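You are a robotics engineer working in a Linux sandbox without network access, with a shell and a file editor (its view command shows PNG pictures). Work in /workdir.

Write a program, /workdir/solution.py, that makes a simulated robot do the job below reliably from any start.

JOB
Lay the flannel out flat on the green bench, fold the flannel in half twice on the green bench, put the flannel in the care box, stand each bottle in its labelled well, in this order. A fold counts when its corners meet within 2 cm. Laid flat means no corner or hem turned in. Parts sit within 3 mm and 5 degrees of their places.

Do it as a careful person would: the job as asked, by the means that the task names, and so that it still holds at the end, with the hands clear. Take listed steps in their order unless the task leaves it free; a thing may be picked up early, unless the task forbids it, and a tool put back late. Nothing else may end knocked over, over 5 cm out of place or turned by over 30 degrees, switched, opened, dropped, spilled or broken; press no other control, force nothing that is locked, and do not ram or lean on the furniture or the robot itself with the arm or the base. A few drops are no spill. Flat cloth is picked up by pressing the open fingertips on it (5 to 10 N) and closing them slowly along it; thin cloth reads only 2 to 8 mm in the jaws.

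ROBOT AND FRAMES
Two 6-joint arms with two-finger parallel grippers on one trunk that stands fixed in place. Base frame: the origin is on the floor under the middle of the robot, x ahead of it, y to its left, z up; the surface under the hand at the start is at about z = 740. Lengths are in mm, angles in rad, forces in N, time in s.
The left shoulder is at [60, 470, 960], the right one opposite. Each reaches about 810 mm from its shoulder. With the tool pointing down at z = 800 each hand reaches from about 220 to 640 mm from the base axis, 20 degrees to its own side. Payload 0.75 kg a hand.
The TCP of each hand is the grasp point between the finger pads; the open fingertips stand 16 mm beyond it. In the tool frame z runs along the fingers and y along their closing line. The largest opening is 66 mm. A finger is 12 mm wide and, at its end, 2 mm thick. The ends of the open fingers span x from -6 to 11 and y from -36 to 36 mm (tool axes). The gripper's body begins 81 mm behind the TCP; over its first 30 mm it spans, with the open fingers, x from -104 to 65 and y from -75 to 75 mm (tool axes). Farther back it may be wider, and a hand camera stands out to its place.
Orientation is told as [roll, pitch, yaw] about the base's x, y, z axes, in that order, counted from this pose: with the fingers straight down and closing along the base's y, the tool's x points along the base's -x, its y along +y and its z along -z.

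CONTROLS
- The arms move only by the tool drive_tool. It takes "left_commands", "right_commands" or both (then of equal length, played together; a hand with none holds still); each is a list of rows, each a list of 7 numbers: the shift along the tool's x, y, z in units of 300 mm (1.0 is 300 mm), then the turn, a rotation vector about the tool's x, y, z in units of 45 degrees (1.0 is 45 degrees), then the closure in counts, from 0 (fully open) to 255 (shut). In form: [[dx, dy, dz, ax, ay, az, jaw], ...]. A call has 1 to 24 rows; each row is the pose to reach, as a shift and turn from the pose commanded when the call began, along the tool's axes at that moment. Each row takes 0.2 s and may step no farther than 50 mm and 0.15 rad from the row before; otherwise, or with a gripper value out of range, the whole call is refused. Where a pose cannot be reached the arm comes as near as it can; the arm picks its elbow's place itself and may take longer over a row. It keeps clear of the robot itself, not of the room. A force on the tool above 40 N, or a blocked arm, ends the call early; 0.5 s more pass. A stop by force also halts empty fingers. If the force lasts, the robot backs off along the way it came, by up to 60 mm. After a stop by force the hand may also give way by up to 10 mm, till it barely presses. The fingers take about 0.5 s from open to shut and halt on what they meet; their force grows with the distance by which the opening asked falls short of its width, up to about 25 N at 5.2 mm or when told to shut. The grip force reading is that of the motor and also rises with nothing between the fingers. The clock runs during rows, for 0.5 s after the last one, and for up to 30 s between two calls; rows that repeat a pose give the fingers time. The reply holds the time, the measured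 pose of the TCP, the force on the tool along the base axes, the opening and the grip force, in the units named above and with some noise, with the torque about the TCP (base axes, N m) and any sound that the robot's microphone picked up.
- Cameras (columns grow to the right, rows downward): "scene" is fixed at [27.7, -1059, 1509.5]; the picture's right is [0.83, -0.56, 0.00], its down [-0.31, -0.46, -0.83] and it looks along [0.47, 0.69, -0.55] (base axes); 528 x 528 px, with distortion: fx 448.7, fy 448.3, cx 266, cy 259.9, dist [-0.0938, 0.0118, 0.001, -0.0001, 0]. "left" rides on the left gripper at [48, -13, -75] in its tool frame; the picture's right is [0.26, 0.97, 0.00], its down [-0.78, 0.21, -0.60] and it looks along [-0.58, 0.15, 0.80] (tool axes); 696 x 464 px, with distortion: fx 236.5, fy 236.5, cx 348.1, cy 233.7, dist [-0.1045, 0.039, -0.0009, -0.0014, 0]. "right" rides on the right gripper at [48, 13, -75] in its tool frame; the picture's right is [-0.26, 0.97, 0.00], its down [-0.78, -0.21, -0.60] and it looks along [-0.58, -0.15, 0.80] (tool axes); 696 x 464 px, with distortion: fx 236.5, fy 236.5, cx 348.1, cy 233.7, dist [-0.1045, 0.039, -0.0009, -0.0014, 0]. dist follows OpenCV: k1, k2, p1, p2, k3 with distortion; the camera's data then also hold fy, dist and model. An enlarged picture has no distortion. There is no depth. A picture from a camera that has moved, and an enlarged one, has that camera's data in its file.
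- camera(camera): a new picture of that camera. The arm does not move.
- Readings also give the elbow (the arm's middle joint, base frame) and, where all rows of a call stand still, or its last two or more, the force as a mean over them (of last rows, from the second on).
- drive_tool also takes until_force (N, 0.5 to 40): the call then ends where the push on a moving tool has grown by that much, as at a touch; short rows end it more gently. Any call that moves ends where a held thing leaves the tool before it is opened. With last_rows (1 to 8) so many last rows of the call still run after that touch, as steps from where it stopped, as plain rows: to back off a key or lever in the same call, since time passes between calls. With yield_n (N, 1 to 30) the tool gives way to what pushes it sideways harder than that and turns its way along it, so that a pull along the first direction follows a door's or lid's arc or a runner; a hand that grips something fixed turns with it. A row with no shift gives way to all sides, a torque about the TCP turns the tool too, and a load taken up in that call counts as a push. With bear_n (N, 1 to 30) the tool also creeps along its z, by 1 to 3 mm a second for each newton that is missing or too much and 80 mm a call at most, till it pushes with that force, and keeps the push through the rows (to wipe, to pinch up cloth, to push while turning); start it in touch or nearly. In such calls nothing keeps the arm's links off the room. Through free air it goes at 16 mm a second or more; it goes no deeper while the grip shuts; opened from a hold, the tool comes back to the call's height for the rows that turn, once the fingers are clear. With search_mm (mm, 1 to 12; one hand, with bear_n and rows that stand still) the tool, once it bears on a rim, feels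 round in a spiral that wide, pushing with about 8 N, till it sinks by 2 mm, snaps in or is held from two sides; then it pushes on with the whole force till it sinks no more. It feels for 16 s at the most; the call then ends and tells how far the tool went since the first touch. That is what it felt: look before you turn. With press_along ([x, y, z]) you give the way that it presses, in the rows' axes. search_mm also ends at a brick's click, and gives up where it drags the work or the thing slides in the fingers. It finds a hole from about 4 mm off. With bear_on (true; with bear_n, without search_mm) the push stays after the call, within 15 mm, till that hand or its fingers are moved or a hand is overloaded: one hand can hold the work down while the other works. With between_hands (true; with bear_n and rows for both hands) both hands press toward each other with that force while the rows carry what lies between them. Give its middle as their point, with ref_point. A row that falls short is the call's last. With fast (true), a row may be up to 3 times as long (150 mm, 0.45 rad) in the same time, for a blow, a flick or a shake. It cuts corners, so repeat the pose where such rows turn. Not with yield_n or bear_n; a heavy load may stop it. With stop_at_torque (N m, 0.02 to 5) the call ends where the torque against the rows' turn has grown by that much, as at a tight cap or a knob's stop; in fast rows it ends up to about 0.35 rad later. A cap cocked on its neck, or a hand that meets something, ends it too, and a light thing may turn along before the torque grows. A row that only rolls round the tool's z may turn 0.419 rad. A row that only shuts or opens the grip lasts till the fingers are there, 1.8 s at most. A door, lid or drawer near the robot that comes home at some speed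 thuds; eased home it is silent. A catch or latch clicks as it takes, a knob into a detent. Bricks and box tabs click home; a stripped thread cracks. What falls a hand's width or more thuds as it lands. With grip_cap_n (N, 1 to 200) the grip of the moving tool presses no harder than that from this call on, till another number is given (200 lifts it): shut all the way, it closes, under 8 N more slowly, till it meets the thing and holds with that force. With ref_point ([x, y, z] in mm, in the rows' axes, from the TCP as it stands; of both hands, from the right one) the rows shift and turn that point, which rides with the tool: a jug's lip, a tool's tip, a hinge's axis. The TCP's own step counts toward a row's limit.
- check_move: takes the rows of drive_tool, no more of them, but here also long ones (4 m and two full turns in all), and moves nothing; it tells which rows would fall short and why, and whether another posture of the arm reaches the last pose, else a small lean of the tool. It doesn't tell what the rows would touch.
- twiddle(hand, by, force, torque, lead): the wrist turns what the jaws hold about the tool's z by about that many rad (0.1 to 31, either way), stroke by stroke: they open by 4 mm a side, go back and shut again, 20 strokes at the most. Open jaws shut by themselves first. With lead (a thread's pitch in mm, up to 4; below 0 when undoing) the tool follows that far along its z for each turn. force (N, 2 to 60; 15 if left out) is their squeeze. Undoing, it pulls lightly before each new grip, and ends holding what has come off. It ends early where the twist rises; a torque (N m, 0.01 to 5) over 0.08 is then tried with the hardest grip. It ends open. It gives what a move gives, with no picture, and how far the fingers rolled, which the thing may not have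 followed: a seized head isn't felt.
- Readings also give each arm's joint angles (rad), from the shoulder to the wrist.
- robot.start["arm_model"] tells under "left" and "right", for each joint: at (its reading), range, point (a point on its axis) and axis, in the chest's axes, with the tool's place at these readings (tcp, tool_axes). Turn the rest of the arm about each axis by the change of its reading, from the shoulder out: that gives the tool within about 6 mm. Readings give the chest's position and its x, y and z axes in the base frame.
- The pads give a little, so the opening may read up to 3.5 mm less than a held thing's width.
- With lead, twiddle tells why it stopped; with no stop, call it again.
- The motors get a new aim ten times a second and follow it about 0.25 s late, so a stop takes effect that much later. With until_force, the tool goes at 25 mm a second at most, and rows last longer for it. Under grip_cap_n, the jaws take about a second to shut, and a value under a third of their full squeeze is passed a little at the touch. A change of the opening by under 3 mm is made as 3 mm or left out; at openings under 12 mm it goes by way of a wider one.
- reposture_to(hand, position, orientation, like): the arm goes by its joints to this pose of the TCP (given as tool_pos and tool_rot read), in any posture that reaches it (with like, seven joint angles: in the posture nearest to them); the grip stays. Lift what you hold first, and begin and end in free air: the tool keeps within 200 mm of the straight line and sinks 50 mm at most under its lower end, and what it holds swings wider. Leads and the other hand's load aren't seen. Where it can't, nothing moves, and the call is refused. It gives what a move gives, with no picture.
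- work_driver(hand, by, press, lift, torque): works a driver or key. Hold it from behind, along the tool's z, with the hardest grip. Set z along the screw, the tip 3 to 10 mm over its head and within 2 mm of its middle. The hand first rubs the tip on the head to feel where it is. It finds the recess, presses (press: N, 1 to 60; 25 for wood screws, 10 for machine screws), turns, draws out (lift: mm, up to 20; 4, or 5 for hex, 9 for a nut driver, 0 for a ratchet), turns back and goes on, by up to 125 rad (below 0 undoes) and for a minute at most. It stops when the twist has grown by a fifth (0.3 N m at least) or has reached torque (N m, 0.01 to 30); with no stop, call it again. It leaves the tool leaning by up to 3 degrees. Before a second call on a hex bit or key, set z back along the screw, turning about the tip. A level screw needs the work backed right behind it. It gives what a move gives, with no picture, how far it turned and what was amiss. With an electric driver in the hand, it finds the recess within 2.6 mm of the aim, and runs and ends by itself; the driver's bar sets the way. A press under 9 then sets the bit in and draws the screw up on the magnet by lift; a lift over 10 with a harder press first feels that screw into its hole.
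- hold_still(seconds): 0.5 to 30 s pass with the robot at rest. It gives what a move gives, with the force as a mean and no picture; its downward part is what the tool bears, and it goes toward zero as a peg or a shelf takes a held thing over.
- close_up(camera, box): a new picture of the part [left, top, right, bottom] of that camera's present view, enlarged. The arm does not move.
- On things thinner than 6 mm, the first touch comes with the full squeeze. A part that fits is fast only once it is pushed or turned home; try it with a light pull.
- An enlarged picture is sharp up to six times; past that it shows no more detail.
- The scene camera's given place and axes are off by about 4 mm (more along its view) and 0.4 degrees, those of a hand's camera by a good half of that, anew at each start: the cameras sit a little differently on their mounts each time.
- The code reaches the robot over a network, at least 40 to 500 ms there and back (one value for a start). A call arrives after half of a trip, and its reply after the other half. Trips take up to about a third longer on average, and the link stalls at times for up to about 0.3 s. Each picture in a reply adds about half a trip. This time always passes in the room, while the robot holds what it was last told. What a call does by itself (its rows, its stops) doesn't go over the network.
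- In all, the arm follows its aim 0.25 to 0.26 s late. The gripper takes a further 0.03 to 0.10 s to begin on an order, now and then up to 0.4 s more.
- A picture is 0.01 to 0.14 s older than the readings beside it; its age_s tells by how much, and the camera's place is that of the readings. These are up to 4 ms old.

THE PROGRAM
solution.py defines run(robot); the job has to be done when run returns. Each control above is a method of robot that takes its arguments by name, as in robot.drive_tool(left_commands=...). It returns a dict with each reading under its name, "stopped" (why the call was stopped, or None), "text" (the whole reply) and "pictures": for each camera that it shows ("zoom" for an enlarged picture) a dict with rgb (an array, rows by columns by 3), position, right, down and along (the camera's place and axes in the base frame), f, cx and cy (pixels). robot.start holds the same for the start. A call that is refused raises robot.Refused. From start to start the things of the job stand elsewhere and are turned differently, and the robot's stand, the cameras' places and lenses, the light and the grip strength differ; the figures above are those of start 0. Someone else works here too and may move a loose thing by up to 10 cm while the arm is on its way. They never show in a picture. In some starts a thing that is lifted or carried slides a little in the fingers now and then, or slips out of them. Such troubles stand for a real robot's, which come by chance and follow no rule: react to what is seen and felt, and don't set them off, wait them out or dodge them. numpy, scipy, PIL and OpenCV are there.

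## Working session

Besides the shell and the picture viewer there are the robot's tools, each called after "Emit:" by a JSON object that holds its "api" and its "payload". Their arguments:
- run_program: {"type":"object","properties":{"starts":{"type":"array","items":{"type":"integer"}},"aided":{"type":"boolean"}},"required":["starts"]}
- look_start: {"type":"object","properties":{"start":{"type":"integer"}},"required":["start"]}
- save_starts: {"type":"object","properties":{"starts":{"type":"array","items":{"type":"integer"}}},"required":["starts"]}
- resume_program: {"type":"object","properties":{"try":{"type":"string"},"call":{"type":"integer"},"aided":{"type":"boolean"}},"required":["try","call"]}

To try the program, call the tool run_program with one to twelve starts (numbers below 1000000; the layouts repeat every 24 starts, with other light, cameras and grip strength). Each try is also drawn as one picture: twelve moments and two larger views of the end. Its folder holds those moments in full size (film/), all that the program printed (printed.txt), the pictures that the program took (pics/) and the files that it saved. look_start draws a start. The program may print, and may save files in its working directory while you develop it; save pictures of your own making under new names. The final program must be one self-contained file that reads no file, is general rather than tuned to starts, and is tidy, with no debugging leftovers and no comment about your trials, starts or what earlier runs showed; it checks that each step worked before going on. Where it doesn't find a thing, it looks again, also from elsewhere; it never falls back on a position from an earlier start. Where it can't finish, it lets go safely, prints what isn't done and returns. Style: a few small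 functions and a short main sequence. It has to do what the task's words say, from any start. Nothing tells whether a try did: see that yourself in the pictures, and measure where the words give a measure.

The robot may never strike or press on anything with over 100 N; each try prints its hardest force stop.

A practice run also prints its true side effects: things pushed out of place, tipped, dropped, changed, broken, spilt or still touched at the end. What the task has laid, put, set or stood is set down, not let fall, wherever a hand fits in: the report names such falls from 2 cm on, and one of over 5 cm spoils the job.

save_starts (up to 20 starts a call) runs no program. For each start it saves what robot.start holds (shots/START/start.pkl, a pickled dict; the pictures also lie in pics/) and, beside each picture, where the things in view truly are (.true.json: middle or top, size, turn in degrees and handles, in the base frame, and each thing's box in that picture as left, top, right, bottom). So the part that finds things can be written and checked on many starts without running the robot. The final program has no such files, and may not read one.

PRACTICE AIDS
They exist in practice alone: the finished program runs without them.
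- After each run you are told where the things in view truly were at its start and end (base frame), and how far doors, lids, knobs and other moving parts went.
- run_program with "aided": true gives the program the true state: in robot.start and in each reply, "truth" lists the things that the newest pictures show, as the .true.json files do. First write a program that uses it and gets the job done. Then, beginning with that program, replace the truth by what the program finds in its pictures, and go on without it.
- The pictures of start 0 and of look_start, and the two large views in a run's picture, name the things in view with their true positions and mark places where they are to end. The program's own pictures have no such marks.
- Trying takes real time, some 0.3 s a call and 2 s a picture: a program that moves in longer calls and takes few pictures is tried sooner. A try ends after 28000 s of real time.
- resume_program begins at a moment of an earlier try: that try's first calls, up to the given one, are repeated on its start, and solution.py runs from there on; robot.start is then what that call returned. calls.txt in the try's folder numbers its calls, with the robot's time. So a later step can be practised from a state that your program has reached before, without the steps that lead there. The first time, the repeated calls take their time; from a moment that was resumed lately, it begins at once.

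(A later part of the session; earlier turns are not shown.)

```bash
cd /workdir; cat src/bottles.py; cat dev/b1.py; cat src/dbg.py
```

```text
# ---------------------------------------------------------------- seeing the bottles and the box

def greenness(rgb):
    return np.clip((rgb[..., 1] - np.maximum(rgb[..., 0], rgb[..., 2])) / (rgb[..., 1] + 15) / 0.15, 0, 1)


def likeness(view, name, feet, way=UP):
    """How much the picture looks like this bottle (0 to 1) with its foot at each of a grid of places."""
    radius, height, redness = BOTTLES[name]
    sight = view.position - feet
    near = radius * unit(sight - (sight @ way)[..., None] * way)
    body, label, cap = (view.from_above(feet + offset) for offset in
                        (near + 12 * way, near + 48 * way, 0.6 * near + (height - 5) * way))
    tests = ((np.abs(np.log((body[..., 0] + 1) / (body[..., 1] + 1) / redness)) < 0.23) & (body[..., 1] > 2.1 * body[..., 2]),
             (label.min(-1) > 0.62 * label.max(-1)) & (label[..., 0] > np.maximum(0.88 * label[..., 1], 70)),
             (cap.max(-1) > 1) & (cap.max(-1) < 75) & ~is_green(cap))
    return np.prod([cv2.blur(test.astype(np.float32), (4, 4)) for test in tests], 0)


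def fit_bottle(view, name, guess, top):
    """The place near a guess at which the bottle's outline, up to this height, stands out best from the green."""
    radius, height, _ = BOTTLES[name]
    yaw = bearing(view.position - guess)
    rim = [(toward(yaw + a), radius - 1, 0.5) for a in np.linspace(-1.2, 1.2, 13)]
    rim += [(toward(yaw + side * 1.45), radius, z) for side in (-1, 1) for z in np.linspace(4, min(top, height - 30), 9)]
    rim += [(-toward(yaw + a), 11, height) for a in np.linspace(-1, 1, 7) if top >= height]
    outer, inner = (np.array([(r + step) * way + z * UP for way, r, z in rim]) for step in (1.5, -1.5))
    for half, step in ((16, 2), (3, 0.5)):
        places = grid(guess, half, step).reshape(-1, 1, 3)
        contrast = (greenness(view.from_above(places + outer)) - greenness(view.from_above(places + inner))).mean(1)
        guess = places[contrast > contrast.max() - 0.02, 0].mean(0)
    return guess, contrast.max()


def find_bottles(rig, names):
    """Where these bottles stand on the bench; one that is seen nowhere is left out."""
    places = grid(rig.bench, BENCH_HALF - 10, 3)
    scores = dict.fromkeys(names, 0.0)
    for look, (x, y) in enumerate(((100, -300), (100, -30), (-100, -400), (100, 250), (-150, 0), (200, -450))):
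        point = at_height(rig.bench + [x, y], 0)
        for view in views_of(rig, point, ["right" if point[1] < 100 else "left"]):
            scores = {name: scores[name] + likeness(view, name, places) for name in names}
        if look and all(score.max() > 0.9 for score in scores.values()):
            break
    return {name: places[np.unravel_index(score.argmax(), score.shape)]
            for name, score in scores.items() if score.max() > 0.5}


def find_box(rig):
    """Looks where the box stands now."""
    views = views_of(rig, on_box(rig.box, STILL), ["right"])
    for guess in (rig.box, rough_box(views[0], rig.bench)):
        box, rest = fit_borders(views, lambda view, box: (view, [part[-64:] for part in borders(rig.bench, box, view.position)]),
                                guess, vec(40, 40, 0.2), (20, 12, 6, 4, 3))
        if rest < 1.2:
            rig.box = box
            return
    raise Trouble("the care box is not to be seen")


def find_well(view, box, name):
    """The middle of the mouth of the well that fits this bottle, and how clearly it shows (0 to 1)."""
    radius = BOTTLES[name][0] + 0.8
    points = on_box(box, grid(vec(0, WELLS), (108, 36), 0.5, STRIP - TOP))
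    red = view.from_above(points)[..., 0]
    light = np.clip(red / np.percentile(red, 75) - 0.5, 0, 0.5) * 2
    off = norm(grid(STILL, 24, 0.5)[..., :2]) - radius
    ring = np.sign(off) * (np.abs(off) < 2.5)
    fit = cv2.filter2D(light, -1, ring / np.where(ring > 0, (ring > 0).sum(), (ring < 0).sum()))[40:-40, 40:-40]
    return points[40:-40, 40:-40][fit > fit.max() - 0.01].mean(0), fit.max()


# ---------------------------------------------------------------- handling the bottles

def around(point, others, tilts):
    """The best axes for the right hand to hold a bottle at this point, clear of other bottles, and how poor they are."""
    options = []
    for spin in (0, 0.3, -0.3, 0.6, -0.6, 0.9, -0.9):
        for tilt in tilts:
            axes = facing(bearing(point - SHOULDER["right"]) + spin, tilt)
            tip = point + TIP * axes[:, 2]
            hand = np.vstack([tip + FINGER_BALLS[:, :3] @ axes.T, balls("right", tip, axes)[0][2:]])
            cover = hand, np.r_[FINGER_BALLS[:, 3], balls("right", tip, axes)[1][2:]]
            room = min([room_between(cover, (other + np.outer([20, 50, 84], UP), 18)) for other in others], default=99)
            options.append((100 * tilt + 15 * abs(spin) + 4 * max(10 - room, 0) + 20 * overreach("right", tip, axes), axes))
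    return min(options, key=lambda option: option[0])


def pick(rig, name, foot, others):
    """Grips a bottle below its shoulder and returns where its foot is from the fingertips, in the tool's axes."""
    height = BOTTLES[name][1]
    axes = around(at_height(foot, height - 38), others, np.arange(0, 1.2, 0.04))[1]
    rig.gap["right"] = OPEN
    for back in (110, 70):
        rig.move({"right": [(at_height(foot, height - 38) - back * level(axes[:, 2]) * math.sin(tilt_of(axes)) / 2
                             + back * UP, axes)]})
        foot, contrast = fit_bottle(rig.look("right"), name, foot, height)
        if contrast < 0.4:
            raise Trouble(f"the {name} bottle is no longer where it was")
    tip = at_height(foot, height - 38) + TIP * axes[:, 2]
    rig.settle({"right": (tip + 62 * UP - 10 * axes[:, 2], axes)}, 2.5)
    rig.move({"right": [(tip - 10 * axes[:, 2], axes)]}, 25)
    rig.settle({"right": (tip, axes)})
    rig.drive({"right": [(STILL, STILL, gap) for gap in (54, 46, 40, 34, 28, 20, 0, 0)]}, may_stop=True)
    if abs(rig.opening("right") - 2 * BOTTLES[name][0] + 1.5) > 4:
        raise Trouble(f"the fingers have missed the {name} bottle")
    seen, contrast = fit_bottle(rig.look("right"), name, foot, 30)
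    tip, axes = rig.pose("right")
    return ((seen if contrast > 0.5 and norm(seen - foot) < 5 else foot) - tip) @ axes * [1, 0, 1], axes


def bearing_bottle(held, foot, axes):
    """The pose that has the held bottle's foot at this place."""
    return foot - axes @ held, axes


def upright(axes, point, others):
    """The hand's axes for standing the bottle at this point, as it was gripped with the given axes."""
    best = around(point + 60 * UP, others, [tilt_of(axes)])[1]
    return turn(UP * (bearing(np.cross(best[:, 1], UP)) - bearing(np.cross(axes[:, 1], UP)))) @ axes


def bring(rig, name, held, foot, axes, others):
    """Carries the held bottle to this place, over whatever is in the way."""
    tip, now = rig.pose("right")
    start = tip + now @ held
    track = np.linspace(start, foot, 12)
    height = 120 if any(norm((track - other)[:, :2]).min() < 65 for other in others) else 52
    rig.move({"right": [bearing_bottle(held, at_height(start, height), now),
                        bearing_bottle(held, at_height(foot, height), axes)]}, 35, ease=3)
    rig.settle({"right": bearing_bottle(held, foot, axes)}, 2.5)
    if rig.opening("right") < 2 * BOTTLES[name][0] - 6:
        raise Trouble(f"the {name} bottle has slipped")


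def lower(rig, held, **options):
    """Lets the held bottle down till it bears on something and returns the height of its foot."""
    rig.bear({"right": [(STILL, STILL, 0.0)] * 12}, 4, **options)
    tip, axes = rig.pose("right")
    return (tip + axes @ held)[2] - TOP


def leave(rig):
    """Opens the right hand and lifts it off a standing bottle."""
    rig.drive({"right": [(STILL, STILL, gap) for gap in (40, 50, OPEN)]}, may_stop=True)
    tip, axes = rig.pose("right")
    rig.move({"right": [(tip + 70 * UP - 10 * axes[:, 2], axes), leaned("right", tip + 120 * UP - 30 * axes[:, 2], axes)]}, 30)


def free_spot(rig, others):
    """A place beyond the box, away from the flannel's lane, that the right hand reaches well."""
    spots = grid(vec(rig.box[0] + 235, -480), (60, 130), 10).reshape(-1, 3)
    cost = norm(spots - at_height(SHOULDER["right"], 0)) + 0.3 * np.abs(spots[:, 1] + 450)
    cost += 1000 * (np.abs(spots[:, :2] - rig.bench) > BENCH_HALF - 35).any(1)
    return spots[(cost + sum(20 * np.maximum(85 - norm(spots - other), 0) for other in others)).argmin()]


def set_aside(rig, name, foot, others):
    held, axes = pick(rig, name, foot, others)
    spot = free_spot(rig, others)
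    bring(rig, name, held, spot + 10 * UP, upright(axes, spot, others), others)
    lower(rig, held)
    leave(rig)


def stand_in_well(rig, name, foot, others):
    """Picks up a bottle, looks at its well from close by and lets it down into it."""
    well, clearness = find_well(views_of(rig, on_box(rig.box, vec(-60, WELLS, 0)), ["right"])[0], rig.box, name)
    held, axes = pick(rig, name, foot, others)
    axes = upright(axes, well, others)
    beside = 48 * level(axes[:, 1]) - 110 * math.sin(tilt_of(axes)) * level(axes[:, 2])
    bring(rig, name, held, at_height(well + beside, 52), axes, others)
    well, clearness = find_well(rig.look("right"), rig.box, name)
    for search in (4, 8):
        rig.move({"right": [bearing_bottle(held, at_height(well, 50), axes)]})
        rig.settle({"right": bearing_bottle(held, well + 7 * UP, axes)}, 0.8, 0.01)
        if lower(rig, held) < 12 or lower(rig, held, search_mm=search) < 12:
            return leave(rig)
    raise Trouble(f"the {name} bottle does not go into its well")
def run(robot):
    rig=setup(robot); done={}
    for _ in range(6):
        try:
            at=find_bottles(rig,[n for n in BOTTLES if n not in done])
            if not at: break
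            name=min(at,key=lambda n:norm(at[n]-SHOULDER['right'])); foot=at.pop(name); others=[*at.values(),*done.values()]
            if norm((foot-SHOULDER['right'])[:2])>622: set_aside(rig,name,foot,others); continue
            find_box(rig); stand_in_well(rig,name,foot,others); done[name]=at_height(rig.tip('right'),0); say('DONE',name,SPY.truth[name+' bottle'])
            if len(done)==2: break
        except Trouble: leave(rig)
    park(rig); dump(rig.look_at(on_box(rig.box,vec(0,-130,40)),130),'end')


# ================= development aids
import pickle, time, traceback, re
np.set_printoptions(precision=1, suppress=True, linewidth=220, legacy='1.25')
X,Y,Z0=AHEAD,LEFT,STILL
class Spy:
    def __init__(s, robot):
        s.r=robot; s.start=robot.start; s.Refused=robot.Refused; s.n=0; s.truth={}; s.t0=time.time(); s.clock=0; s.note(robot.start)
    def note(s, r):
        s.last=r
        for t in r.get('truth') or []:
            s.truth.setdefault(t['name'],{}).update(t)
        if 'clock' in r: s.clock=r['clock']
    def __getattr__(s, name):
        f=getattr(s.r,name)
        def call(**k):
            r=f(**k); s.n+=1; s.note(r)
            for h in HANDS:
                j=r.get(h+'_joint angles')
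                if j and name=='drive_tool' and h+'_commands' in k and (abs(j[4])>1.9 or abs(j[5])<.12 or j[5]<0 or abs(j[6])>2.8): say('WRIST',h,j,r[h+'_tool_pos'])
            if name=='reposture_to': say('REPOSTURE',k['hand'],r[k['hand']+'_joint angles'])
            if r.get('stopped'): say('STOP', r['stopped'][:130])
            if name=='drive_tool':
                t=' | '.join(l for l in r['text'].split('\n') if not re.match(r'^(clock|left_|right_|chest)',l) and l.strip())
                if not r.get('stopped') and re.search('short|near|reach|limit|thud|sound|slid|slip|felt|sank',t): say('TEXT',t[:260])
            return r
        return call
SPY=RIG=None
def say(*a):
    with open('log.txt','a') as f: print(f'[{SPY.n} t={SPY.clock:.0f} r={time.time()-SPY.t0:.0f}]',*a,file=f)
def dump(view,name):
    im=view.rgb if hasattr(view,'rgb') else view
    cv2.imwrite(f'v{SPY.n:03d}_{name}.jpg',np.clip(im,0,255).astype(np.uint8)[...,::-1],[1,92])
def keep(name,*things):
    def small(t):
        if isinstance(t,View):
            t=copy.copy(t); t.rgb=np.clip(t.rgb,0,255).astype(np.uint8); return dict(t.__dict__)
        if isinstance(t,(list,tuple)): return [small(u) for u in t]
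        return t
    pickle.dump([small(things),copy.deepcopy(SPY.truth)],open(f'k{SPY.n:03d}_{name}.pkl','wb'))
def aided(): return 'flannel' in SPY.truth
def own(): return np.array(SPY.truth['flannel']['own_corners']) if aided() else np.zeros((4,3))
def told():
    t=SPY.truth.get('flannel'); return f"{np.array(t['own_corners']).astype(int).tolist()} open {t['lies_open']} top {t['top_z']}" if t else ''
def meet():
    c=own(); return np.sort(norm(c[:,None]-c)[np.triu_indices(4,1)]).round().astype(int).tolist()
def snap(rig,name,point=None,radius=260):
    if point is None: point=vec(*SPY.truth['flannel']['centre']) if aided() else vec(430,80,760)
    v=rig.look_at(point,radius); dump(v,name); say(name,told(),meet()); return v
def gaps(rig): return [rig.opening(h) for h in HANDS]
def state(rig,h,tag):
    r=rig.reading; say(tag,h,'tip',rig.tip(h),'tilt %.0f'%np.degrees(tilt_of(rig.pose(h)[1])),'gap',r[h+'_finger_gap'],'F',r[h+'_ft_force'])
def cal_text(rig): return 'CAL='+repr(dict(error={k:np.round(v,5).tolist() for k,v in rig.error.items()},bench=np.round(rig.bench,2).tolist(),box=np.round(rig.box,4).tolist()))
def cal_load(rig,c):
    rig.error={k:np.array(v) for k,v in c['error'].items()}; rig.bench=np.array(c['bench']); rig.box=np.array(c['box'])
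def begin(robot):
    global SPY,RIG
    SPY=Spy(robot); RIG=Rig(SPY); return RIG
def setup(robot):
    rig=begin(robot); park(rig); find_bench(rig)
    for h in HANDS: calibrate(rig,h)
    say(cal_text(rig)); return rig
def wrap(name,after=None,before=None):
    f=globals().get(name)
    if f is None: return
    def g(*a,**k):
        if before: before(*a,**k)
        r=f(*a,**k)
        if after: after(r,*a,**k)
        return r
    globals()[name]=g
_ti=Trouble.__init__
def _t(s,*a): _ti(s,*a); say('TROUBLE',*a)
Trouble.__init__=_t
_si=Sheet.__init__
def _s(s,rig,views,*a): s.views=views; _si(s,rig,views,*a)
Sheet.__init__=_s
def plan_view(sheet,half=230):
    "rectified views side by side with the outline"
    g=grid(sheet.middle,half,1,1); out=[]
    best=max(sheet.views,key=lambda v:is_orange(v.from_above(g)).mean()-2*(v.from_above(g).max(-1)<45).mean()+.03*(v.camera=='scene'))
    im=np.clip(best.from_above(g),0,255).astype(np.uint8)[::-1,::-1].copy()
    px=lambda p:(int(half-(p[1]-sheet.middle[1])),int(half-(p[0]-sheet.middle[0])))
    for p in sheet.outline[::3]: cv2.circle(im,px(p),0,(255,255,255))
    for p in own(): cv2.circle(im,px(p),4,(0,0,255),1)
    return im,px
def _survey(s,rig,*a):
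    keep('survey',s.views,rig.bench); c=s.corners()
    say('survey area %.0f'%s.area,'sides',sides(c).round(),'miss',s.missing(c).round(),'bulk',[round(s.bulk(p),2) for p in c],told())
    im,px=plan_view(s)
    for p,o,sc in s.tips(): cv2.putText(im,'%.1f'%sc,px(p+o*14+Y*12),0,.45,(255,255,0),1)
    dump(im,'survey')
wrap('survey',_survey)
_pair=lambda r,s,*a,**k: say('pair',r and [(t[0][:2].round().tolist(),'true' if norm((own()-t[0])[:,:2]).min()<14 else 'no','deep' if t[2].any() else 'end',round(tilt_of(t[3]),2),'c%d'%norm((own()-t[0])[:,:2]).argmin()) for t in r.values()])
wrap('choose_pair',_pair); wrap('hem_pair',_pair)
wrap('pinch',lambda r,rig,poses,gap,*a: say('pinch',r,gap,[(h[0],p[0][:2].round().tolist(),rig.opening(h),'d',int(norm((own()-p[0])[:,:2]).min())) for h,p in poses.items()]))
wrap('stretch',lambda r,rig,p: say('stretched to',int(span(rig)),gaps(rig),rig.reading['left_ft_force'],rig.reading['right_ft_force']),lambda rig,p: say('stretch from',int(span(rig))))
wrap('put_down',None,lambda rig: say('put_down',gaps(rig)))
wrap('trail',None,lambda rig,h: say('trail',h))
wrap('lay',None,lambda rig,s,turn_over: say('lay flip' if turn_over else 'lay'))
wrap('sweep',None,lambda rig,c,w: say('mend',c))
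def tb(name): return np.array(SPY.truth.get(name+' bottle',{}).get('centre',[0,0,0]))
def _fb(r,view,name,guess,top):
    say('fit',name,'err',(r[0]-tb(name))[:2],'contrast %.2f'%r[1],'top',top)
    if top<50 or r[1]<.55:
        u=view.project(r[0]+30*UP).astype(int); x,y=np.clip(u[0]-150,0,396),np.clip(u[1]-150,0,164); dump(view.rgb[y:y+300,x:x+300],'held')
wrap('fit_bottle',_fb)
wrap('find_bottles',lambda r,rig,n: say('bottles',{k:(v[:2].round().tolist(),int(norm((v-tb(k))[:2]))) for k,v in r.items()}))
wrap('find_box',lambda r,rig: say('box',np.round(rig.box[:2],1),round(rig.box[2],3),SPY.truth.get('care box',{}).get('top')))
def _fw(r,view,box,name):
    say('well',name,((r[0]-at_height(box,0))@turn(UP*box[2])),'clear %.2f'%r[1]); keep('well',view,box,name)
    im=view.from_above(grid(r[0],60,.4,STRIP))[::-1,::-1].copy(); cv2.circle(im,(150,150),int((BOTTLES[name][0]+.8)/.4),(255,0,0),1); dump(im,'well')
wrap('find_well',_fw)
wrap('pick',lambda r,rig,n,*a: say('picked',n,'held',r[0],'tilt %.2f'%tilt_of(r[1]),'gap',rig.opening('right')))
wrap('lower',lambda r,rig,h,**k: say('lowered to %.1f'%r,k,rig.reading['right_ft_force']))
```

```bash
cd /workdir; cat src/cloth.py; cat dev/f1.py
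```

```text
# ---------------------------------------------------------------- seeing the flannel

class Sheet:
    """The flannel's shape on the bench, as several views show it together."""
    CELL = 1.5

    def __init__(self, rig, views, earlier=None):
        self.points = grid(rig.bench, BENCH_HALF - 3, self.CELL, 1)
        pictures = [view.from_above(self.points) for view in views]
        green = np.any([is_green(rgb) for rgb in pictures], 0)
        shown = np.any([is_orange(rgb) for rgb in pictures], 0)
        orange = (shown if earlier is None else shown | earlier.mask) & ~green
        orange = cv2.morphologyEx(orange.astype(np.uint8), cv2.MORPH_CLOSE, np.ones((3, 3)))
        contours = cv2.findContours(orange, cv2.RETR_EXTERNAL, cv2.CHAIN_APPROX_NONE)[0]
        contour = max(contours, key=cv2.contourArea, default=None)
        if contour is None or cv2.contourArea(contour) * self.CELL ** 2 < 3000:
            raise Trouble("the flannel is not to be seen")
        self.mask = cv2.drawContours(np.zeros_like(orange), [contour], 0, 1, -1) > 0
        self.area = self.mask.sum() * self.CELL ** 2
        self.inside = self.points[self.mask]
        self.raised = self.points[shown & ~self.mask]  # what stands above the bench shows beside its own place
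        self.middle = self.inside.mean(0)
        cells = contour[:, 0, 1], contour[:, 0, 0]
        self.outline = self.points[cells]
        self.clear = cv2.dilate(green.astype(np.uint8), np.ones((9, 9)))[cells] > 0

    def angles(self, cells):
        """The inner angle at each point of the outline, between the points so many cells to either side."""
        before, after = (np.roll(self.outline, k, 0) - self.outline for k in (cells, -cells))
        return np.arctan2(np.cross(after, before)[:, 2], (before * after).sum(1)) % math.tau

    def bulk(self, point):
        """How much the cloth near a point stands up from the bench (0 to 1)."""
        return (norm(self.raised - point) < 40).sum() * self.CELL ** 2 / (math.pi * 40 ** 2)

    def tips(self):
        """Points that stand out: for each its place, the way out and how much it looks like a corner (0 to 1)."""
        angles = np.array([self.angles(cells) for cells in (10, 20, 32)])
        sharp = angles[1]
        peaks = (sharp < 2.5) & np.all([sharp <= np.roll(sharp, k) for k in range(-14, 15)], 0)
        outward = unit(2 * self.outline - np.roll(self.outline, 20, 0) - np.roll(self.outline, -20, 0))
        square = np.exp(-(((angles - 1.64) / 0.33) ** 2).mean(0)) * self.clear
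        return [(self.outline[k], outward[k], square[k] * (0.5 + 0.5 * math.exp(-self.bulk(self.outline[k]) / 0.08)))
                for k in np.flatnonzero(peaks & self.clear)]

    def same_tip(self, point, outward):
        """The tip that another look showed at about this place."""
        near = self.outline[norm(self.outline - point) < 45]
        if len(near) == 0:
            raise Trouble("the flannel is no longer where it was")
        return near[(near @ outward).argmax()]

    def grip_near(self, point, yaw, gap, margin):
        """The place nearest to a point at which both open fingertips stand on the cloth."""
        depth = cv2.distanceTransform(self.mask.astype(np.uint8), cv2.DIST_L2, 5) * self.CELL
        places = self.inside[norm(self.inside - point) < 90]
        ends = [a * toward(yaw) + b * toward(yaw + math.pi / 2) for a in (-5, 5) for b in (-gap / 2, 0, gap / 2)]
        cells = np.round((places[:, None] + ends - self.points[0, 0])[..., :2] / self.CELL).astype(int)
        cells = np.clip(cells, 0, np.array(depth.shape) - 1)
        short = np.maximum(margin - depth[cells[..., 0], cells[..., 1]], 0).sum(1)
        return places[(norm(places - point) + 4 * short).argmin()]

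    def corners(self):
        """Where the four straight sides of the outline meet: near right, far right, far left, near left."""
        corners = np.c_[cv2.boxPoints(cv2.minAreaRect(self.outline[:, :2].astype(np.float32))), [TOP] * 4]
        corners = np.array(sorted(corners, key=lambda corner: bearing(corner - self.middle)))
        for window in (25, 12, 8):
            lines = []
            for a, b in zip(corners, np.roll(corners, -1, 0)):
                along = (self.outline - a) @ unit(b - a) / norm(b - a)
                off = (self.outline - a) @ np.cross(UP, unit(b - a))
                side = self.outline[(along > 0.08) & (along < 0.92) & (np.abs(off) < window)]
                side = side if len(side) >= 10 else np.array([a, b])
                lines.append(cv2.fitLine(side[:, :2].astype(np.float32), cv2.DIST_HUBER, 0, 0.01, 0.01).ravel())
            corners = np.array([at_height(p[2:] + p[:2] * np.linalg.lstsq(np.c_[p[:2], -q[:2]], q[2:] - p[2:])[0][0], 0)
                                for p, q in zip(lines[-1:] + lines, lines)])
        return corners

    def missing(self, corners):
        """How far each of these corners lies from the cloth."""
        return norm(self.outline[:, None] - corners).min(0)


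def sides(corners):
    return norm(np.roll(corners, -1, 0) - corners)


def lane(rig):
    """The y along which the flannel is worked: between the arms and clear of the box."""
    return max(0.0, on_box(rig.box, BOX_CORNERS)[:, 1].max() + 185)


def near_edge(rig):
    return rig.bench[0] - BENCH_HALF[0]


def watching(hand, point):
    """A pose well above the bench from which the hand's camera sees around this point."""
    way = (point - SHOULDER[hand]) * [1, 1, 0]
    reach = np.clip(norm(way) - 290, 240, 330)
    tilt = min(math.atan2(norm(way) - reach, 330) - 0.1, 0.75)
    return at_height(SHOULDER[hand] + reach * unit(way), 330), facing(bearing(way), tilt)


def views_of(rig, point, hands=HANDS):
    """Pictures of a place by the scene camera and by these empty hands."""
    rise(rig, hands)
    for hand in hands:
        rig.unwind(hand)
        rig.gap[hand] = OPEN
    rig.move({hand: [watching(hand, point)] for hand in hands})
    return [rig.look(hand) for hand in hands] + [rig.look_at(point, 330)]


def survey(rig, point):
    """The flannel, looked for at this place first and then all over the bench."""
    for place in (point, at_height(rig.bench + [-150, 300], 0), at_height(rig.bench - [150, 200], 0)):
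        views = views_of(rig, place)
        try:
            sheet = Sheet(rig, views)
        except Trouble:
            continue
        return sheet if norm(sheet.middle - place) < 130 else Sheet(rig, views_of(rig, sheet.middle))
    raise Trouble("the flannel is not to be seen")


# ---------------------------------------------------------------- handling the flannel

def rise(rig, hands, height=130):
    low = {hand: rig.pose(hand) for hand in hands if rig.tip(hand)[2] < TOP + height - 20}
    if low:
        rig.move({hand: [leaned(hand, tip + (TOP + height - tip[2]) * unit(UP - 0.5 * axes[:, 2]), axes)]
                  for hand, (tip, axes) in low.items()})


def holds(rig, hand):
    return rig.gap[hand] == 0 and 0.6 < rig.opening(hand) < 15


def pinch(rig, poses, gap, follow=STILL):
    """Presses the open fingertips on the cloth and closes them along it, the hands following one finger."""
    stand(rig, poses, gap)
    gaps = [gap] * 10 + [*np.linspace(gap, 0, 12)] + [0.0] * 2
    if rig.bear({hand: [(follow * (gap - g) / 2, STILL, g) for g in gaps] for hand in poses}, 6):
        rig.drive({hand: [(STILL, STILL, 0.0)] * 3 for hand in poses}, may_stop=True)
    return all(holds(rig, hand) for hand in poses)


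def release(rig, hands, gap=30.0):
    rig.drive({hand: [(STILL, STILL, g) for g in np.linspace(4, gap, 5)] for hand in hands}, may_stop=True)


def let_go(rig, hands):
    release(rig, hands)
    rise(rig, hands)


def iron(rig, ways):
    """Presses the shut fingertips on the cloth and opens them, the hands following the finger that goes this way."""
    gaps = [0.0] * 10 + [*np.linspace(4, 60, 14)]
    lines = {hand: level(rig.pose(hand)[1][:, 1]) for hand in ways}
    rig.bear({hand: [(lines[hand] * (lines[hand] @ way) * gap / 2, STILL, gap) for gap in gaps]
              for hand, way in ways.items()}, 4)
    if min(rig.opening(hand) for hand in ways) < 25:
        release(rig, ways)
    rise(rig, ways)


def take(rig, sheet, hand, point, outward, inset, axes):
    """Pinches the cloth by one of its tips, or this far off it, after a close look."""
    for gap, margin in ((38, 4), (52, 7)):
        rig.gap[hand] = OPEN
        rig.move({hand: [(at_height(point + inset - 25 * outward, 0) + 120 * unit(UP - axes[:, 2]), axes)]})
        sheet = Sheet(rig, [rig.look(hand)], sheet)
        point = sheet.same_tip(point, outward)
        place = sheet.grip_near(point + inset, bearing(-axes[:, 0]), gap, margin)
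        if pinch(rig, {hand: (place, axes)}, gap, 0.8 * axes[:, 1] * (unit(place - point) @ axes[:, 1])):
            return
        let_go(rig, [hand])
    raise Trouble("the fingers do not get hold of the flannel")


def pinch_poses(hand, point, yaw):
    """Ways to stand both fingertips on the bench at a point, each with how poor it is; yaw is the one wished for."""
    options = []
    for twist in (0, 0.4, -0.4, 0.8, -0.8, 1.2, -1.2, 1.57, -1.57):
        tilts = [tilt for tilt in np.arange(0, 0.85, 0.05) if reaches(hand, at_height(point, -5), facing(yaw + twist, tilt))]
        if abs(yaw + twist - bearing(point - SHOULDER[hand])) < 2.0:
            for tilt in {*tilts[:1], *[tilt for tilt in tilts if tilt > 0.44][:1]}:
                pose = point, facing(yaw + twist, tilt)
                options.append((14 * abs(twist) + 15 * tilt + 100 * max(tilt - 0.6, 0), balls(hand, *pose), pose[1]))
    return options


def grips(hand, point, outward, yaw, inset=STILL):
    """The like for pinching a tip, each with what take() needs."""
    return [(cost, cover, (point, outward, inset, axes))
            for cost, cover, axes in pinch_poses(hand, point + inset - 25 * outward, yaw)]


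def best_grips(lefts, rights):
    """The least poor of these ways for both hands, and how poor it is."""
    best = np.inf, None
    for a in sorted(lefts, key=lambda way: way[0]):
        for b in rights:
            if a[0] + b[0] < best[0] and (room := room_between(a[1], b[1])) > 20:
                best = min(best, (a[0] + b[0] + 2 * max(45 - room, 0), {"left": a[2], "right": b[2]}),
                           key=lambda option: option[0])
    return best


def choose_pair(sheet):
    """Two tips, most likely neighbouring corners, with the way to take each."""
    best, tips = (-2.0, None), sheet.tips()
    for left in tips:
        for right in tips:
            apart, yaw = norm(left[0] - right[0]), bearing(np.cross(left[0] - right[0], UP))
            if 170 < apart < (350 if sheet.area > 55000 else 450) and abs(yaw) < 1.9:
                cost, pair = best_grips(grips("left", *left[:2], yaw), grips("right", *right[:2], yaw))
                score = 1.5 * (left[2] + right[2]) - abs(apart - CLOTH) / 90 - (cost + 10 * abs(yaw)) / 70
                best = max(best, (score, pair), key=lambda option: option[0])
    return best[1]


def hem_pair(sheet, far, inset):
    """The ways to take the near or the far hem, this far from its corners."""
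    corners = sheet.corners()[[2, 1] if far else [3, 0]]
    along, ways = unit(corners[0] - corners[1]), []
    for hand, corner in zip(HANDS, corners):
        outward, shift = unit(corner - sheet.middle), -SIDE[hand] * inset * along
        tip = sheet.same_tip(corner, outward)
        ways.append(grips(hand, tip, outward, bearing(np.cross(along, UP)), shift + corner - tip if inset else STILL))
    return best_grips(*ways)[1]


def trail(rig, hand):
    """Lets the flannel hang from one hand and draws it out on the bench toward the other arm."""
    end = vec(max(410, near_edge(rig) + 140), -SIDE[hand] * 45, 0)
    way = SIDE[hand] * LEFT * (1 if hand == "left" else 0.4)
    tip = rig.tip(hand)
    track = [at_height((tip + end + 200 * way) / 2, max(tip[2] - TOP, 200)), at_height(end + 420 * way, 410)]
    rig.move({hand: [reaching(hand, point) for point in track]}, 32, ease=5)
    track = [at_height(end + along * way, height) for along, height in ((370, 360), (190, 180), (0, 18))]
    rig.move({hand: [reaching(hand, point) for point in track]}, 32, ease=5)
    iron(rig, {hand: STILL})


def fetch(rig, sheet):
    """Takes the likeliest corner with one hand and trails the flannel out."""
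    options = [(tip[2] + norm(tip[0] - sheet.middle) / 100 - cost / 30 + (hand == "left"), hand, grip)
               for tip in sheet.tips() for hand in HANDS
               for cost, _, grip in grips(hand, *tip[:2], bearing(tip[0] - SHOULDER[hand]))]
    if not options:
        raise Trouble("the flannel is out of reach")
    _, hand, grip = max(options, key=lambda option: option[0])
    take(rig, sheet, hand, *grip)
    trail(rig, hand)


def span(rig):
    return norm(rig.tip("left") - rig.tip("right"))


def holding(middle, half, twists, lean=0.3):
    """Poses with the hands to either side of middle, each twisted as it took the cloth, and room between them."""
    yaw = bearing(np.cross(half, UP))
    while True:
        poses = {hand: leaned(hand, middle + SIDE[hand] * half,
                              turn(-SIDE[hand] * lean * toward(yaw)) @ facing(yaw + twists[hand])) for hand in HANDS}
        lean += 0.1
        if room_between(*(balls(hand, *poses[hand]) for hand in HANDS)) > 30 or lean > 0.9:
            return poses


def squared(poses):
    """The like poses in which each hand's two fingertips are level, if the arms have room for them."""
    level_poses = {}
    for hand, (tip, axes) in poses.items():
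        options = pinch_poses(hand, tip, bearing(np.cross(axes[:, 1], UP)))
        level_poses[hand] = tip, min(options, key=lambda option: option[0])[2] if options else axes
    return level_poses if room_between(*(balls(hand, *level_poses[hand]) for hand in HANDS)) > 15 else poses


def carry(rig, stations, step=30.0):
    rig.move({hand: [poses[hand] for poses in stations] for hand in HANDS}, step, ease=5)


def stretch(rig, poses):
    """Moves the hands apart till the cloth between them holds them back."""
    for step in range(18):
        before = span(rig)
        rig.move({hand: [(rig.tip(hand) + SIDE[hand] * 7 * LEFT, poses[hand][1])] for hand in HANDS})
        if step > 1 and span(rig) - before < 10.5:
            break


def lay(rig, sheet, turn_over):
    """Lifts the flannel between the hands, pulls it taut and draws it out on the bench."""
    left, right = rig.tip("left"), rig.tip("right")
    middle, half = (left + right) / 2, (left - right) * [0.5, 0.5, 0]
    ahead = level(np.cross(half, UP))
    twists = {hand: turn_between(facing(bearing(ahead)), facing(bearing(-rig.pose(hand)[1][:, 0])))[2] for hand in HANDS}
    near = max(NEAR, near_edge(rig) + 25)
    outward = ((middle - sheet.middle) @ ahead > 0) != turn_over
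    start, end = (230, 605) if outward else (near + 375, near)
    high, width = vec(470, lane(rig), TOP + 335), norm(half) - 13
    carry(rig, [holding(at_height(middle, 60), half, twists, 0.1),
                holding(at_height((middle + high) / 2, 240), width * level(level(half) + LEFT), twists),
                holding(high, width * LEFT, twists)])
    stretch(rig, holding(high, width * LEFT, twists))
    half = (span(rig) / 2 - 2) * LEFT

    def station(share, height, lean=0.3):
        return holding(vec(start + share * (end - start), high[1], TOP + height), half, twists, lean)

    carry(rig, [station(0, 320)], 25)
    carry(rig, [station(0.2, 275), station(0.62, 125, 0.2), station(0.88, 50, 0.1), squared(station(1, 20, 0))], 28)
    if turn_over:
        let_go(rig, HANDS)
    else:
        iron(rig, {hand: 0.6 * SIDE[hand] * LEFT for hand in HANDS})


def put_down(rig):
    """After a mishap: brings whatever the hands still hold down to the bench and lets go."""
    for _ in range(3):
        holders = [hand for hand in HANDS if holds(rig, hand)]
        try:
            if len(holders) == 1 and rig.tip(holders[0])[2] > TOP + 100:
                rig.grip({*HANDS} - {*holders}, OPEN)
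                park(rig, {*HANDS} - {*holders})
                trail(rig, holders[0])
            elif holders:
                shift = AHEAD * (near_edge(rig) + 170 - rig.tip(holders[0])[0]) * (rig.tip(holders[0])[2] > TOP + 100)
                rig.move({hand: [leaned(hand, tip, rig.pose(hand)[1])
                                 for tip in (rig.tip(hand) + shift, at_height(rig.tip(hand) + shift, 25))]
                          for hand in holders}, 30)
            return let_go(rig, HANDS)
        except Trouble:
            continue


def stand(rig, poses, gap, height=13):
    """Brings the fingertips to just above these points of the bench."""
    rig.gap.update({hand: gap for hand in poses})
    low = {hand: (at_height(point, height + 11 * math.sin(tilt_of(axes))) - 2 * level(point - SHOULDER[hand]), axes)
           for hand, (point, axes) in poses.items()}  # pressing spreads an arm a little
    rig.move({hand: [(tip + 60 * UP, axes), (tip + 8 * UP, axes)] for hand, (tip, axes) in low.items()})
    rig.settle(low, 2.0, 0.015)


def sweep(rig, corner, way):
    """Pins the cloth with one fingertip while the other, held a little higher, strokes a corner outward."""
    options = [(cost + 100 * abs(axes[:, 0] @ way), hand, axes) for hand in HANDS for side in (-1, 1)
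               for cost, _, axes in pinch_poses(hand, corner - 30 * way, bearing(side * np.cross(UP, way)))]
    if options:
        _, hand, axes = min(options, key=lambda option: option[0])
        heel = 8 * math.sin(tilt_of(axes)) * level(axes[:, 2])
        stand(rig, {hand: (corner - 64 * way + heel, turn(0.05 * np.cross(way, UP)) @ axes)}, 0.0)
        gaps = [0.0] * 9 + [*np.linspace(4, OPEN, 13)] + [OPEN] * 2
        rig.bear({hand: [(way * gap / 2, STILL, gap) for gap in gaps]}, 4)
        rise(rig, [hand])
        rig.move({hand: [watching(hand, corner)]})


def flaws(sheet, leeway):
    """The numbers of the corners that are turned in or stand up."""
    corners = sheet.corners()
    bulks = np.array([sheet.bulk(point) for point in corners])
    return {*np.flatnonzero((sheet.missing(corners) > leeway) | (bulks > leeway / 100))}


def is_spread(sheet, leeway):
    """Whether the flannel has its full length and width."""
    return (np.sort(sides(sheet.corners())) > vec(293, 293, 312, 312) - leeway).all() and sheet.area > 92500 - 350 * leeway


def shake_out(rig, sheet, pair, turn_over=False):
    if pair is None:
        return fetch(rig, sheet)
    for hand in HANDS:
        take(rig, sheet, hand, *pair[hand])
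    lay(rig, sheet, turn_over)


def smooth(rig, sheet, bad):
    """Strokes these corners outward."""
    corners = sheet.corners()
    for k in bad:
        sweep(rig, corners[k], unit(unit(corners[k] - corners[[k - 1, k - 3]]).sum(0)))


def flatten(rig):
    """Shakes the flannel out and smooths it till it lies flat, and returns its shape."""
    place, areas, relays, swept, free_hem = vec(450, lane(rig) + 120, TOP), [], 0, False, None
    for _ in range(ROUNDS):
        sheet = survey(rig, place)
        place, leeway = vec(450, lane(rig), TOP), 9 + relays
        bad = flaws(sheet, leeway)
        if is_spread(sheet, leeway) and not bad:
            return sheet
        nearly = sheet.area > 80000 and sheet.missing(sheet.corners()).max() < 45
        areas.append(sheet.area)
        try:
            if bad and not swept and (free_hem is not None or is_spread(sheet, 16)):
                swept = True
                smooth(rig, sheet, bad if free_hem is None else bad & ({1, 2} if free_hem else {0, 3}))
                continue
            swept, far, free_hem = False, free_hem, None
            if far is not None:
                shake_out(rig, sheet, hem_pair(sheet, far, 0))
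            elif nearly:
                relays += 1
                far = len(bad & {0, 3}) > len(bad & {1, 2})
                free_hem = far if relays % 3 == 2 and bad else None
                shake_out(rig, sheet, hem_pair(sheet, far, 0 if free_hem is None else 40), free_hem is not None)
            elif len(areas) > 2 and sheet.area < min(1.05 * areas[-3], 65000):
                areas = []
                fetch(rig, sheet)
            else:
                shake_out(rig, sheet, choose_pair(sheet))
        except Trouble:
            put_down(rig)
    raise Trouble("the flannel does not lie flat")
def run(robot):
    rig=setup(robot)
    try: flatten(rig); say('FLAT')
    except Trouble: pass
    park(rig); snap(rig,'end')
```

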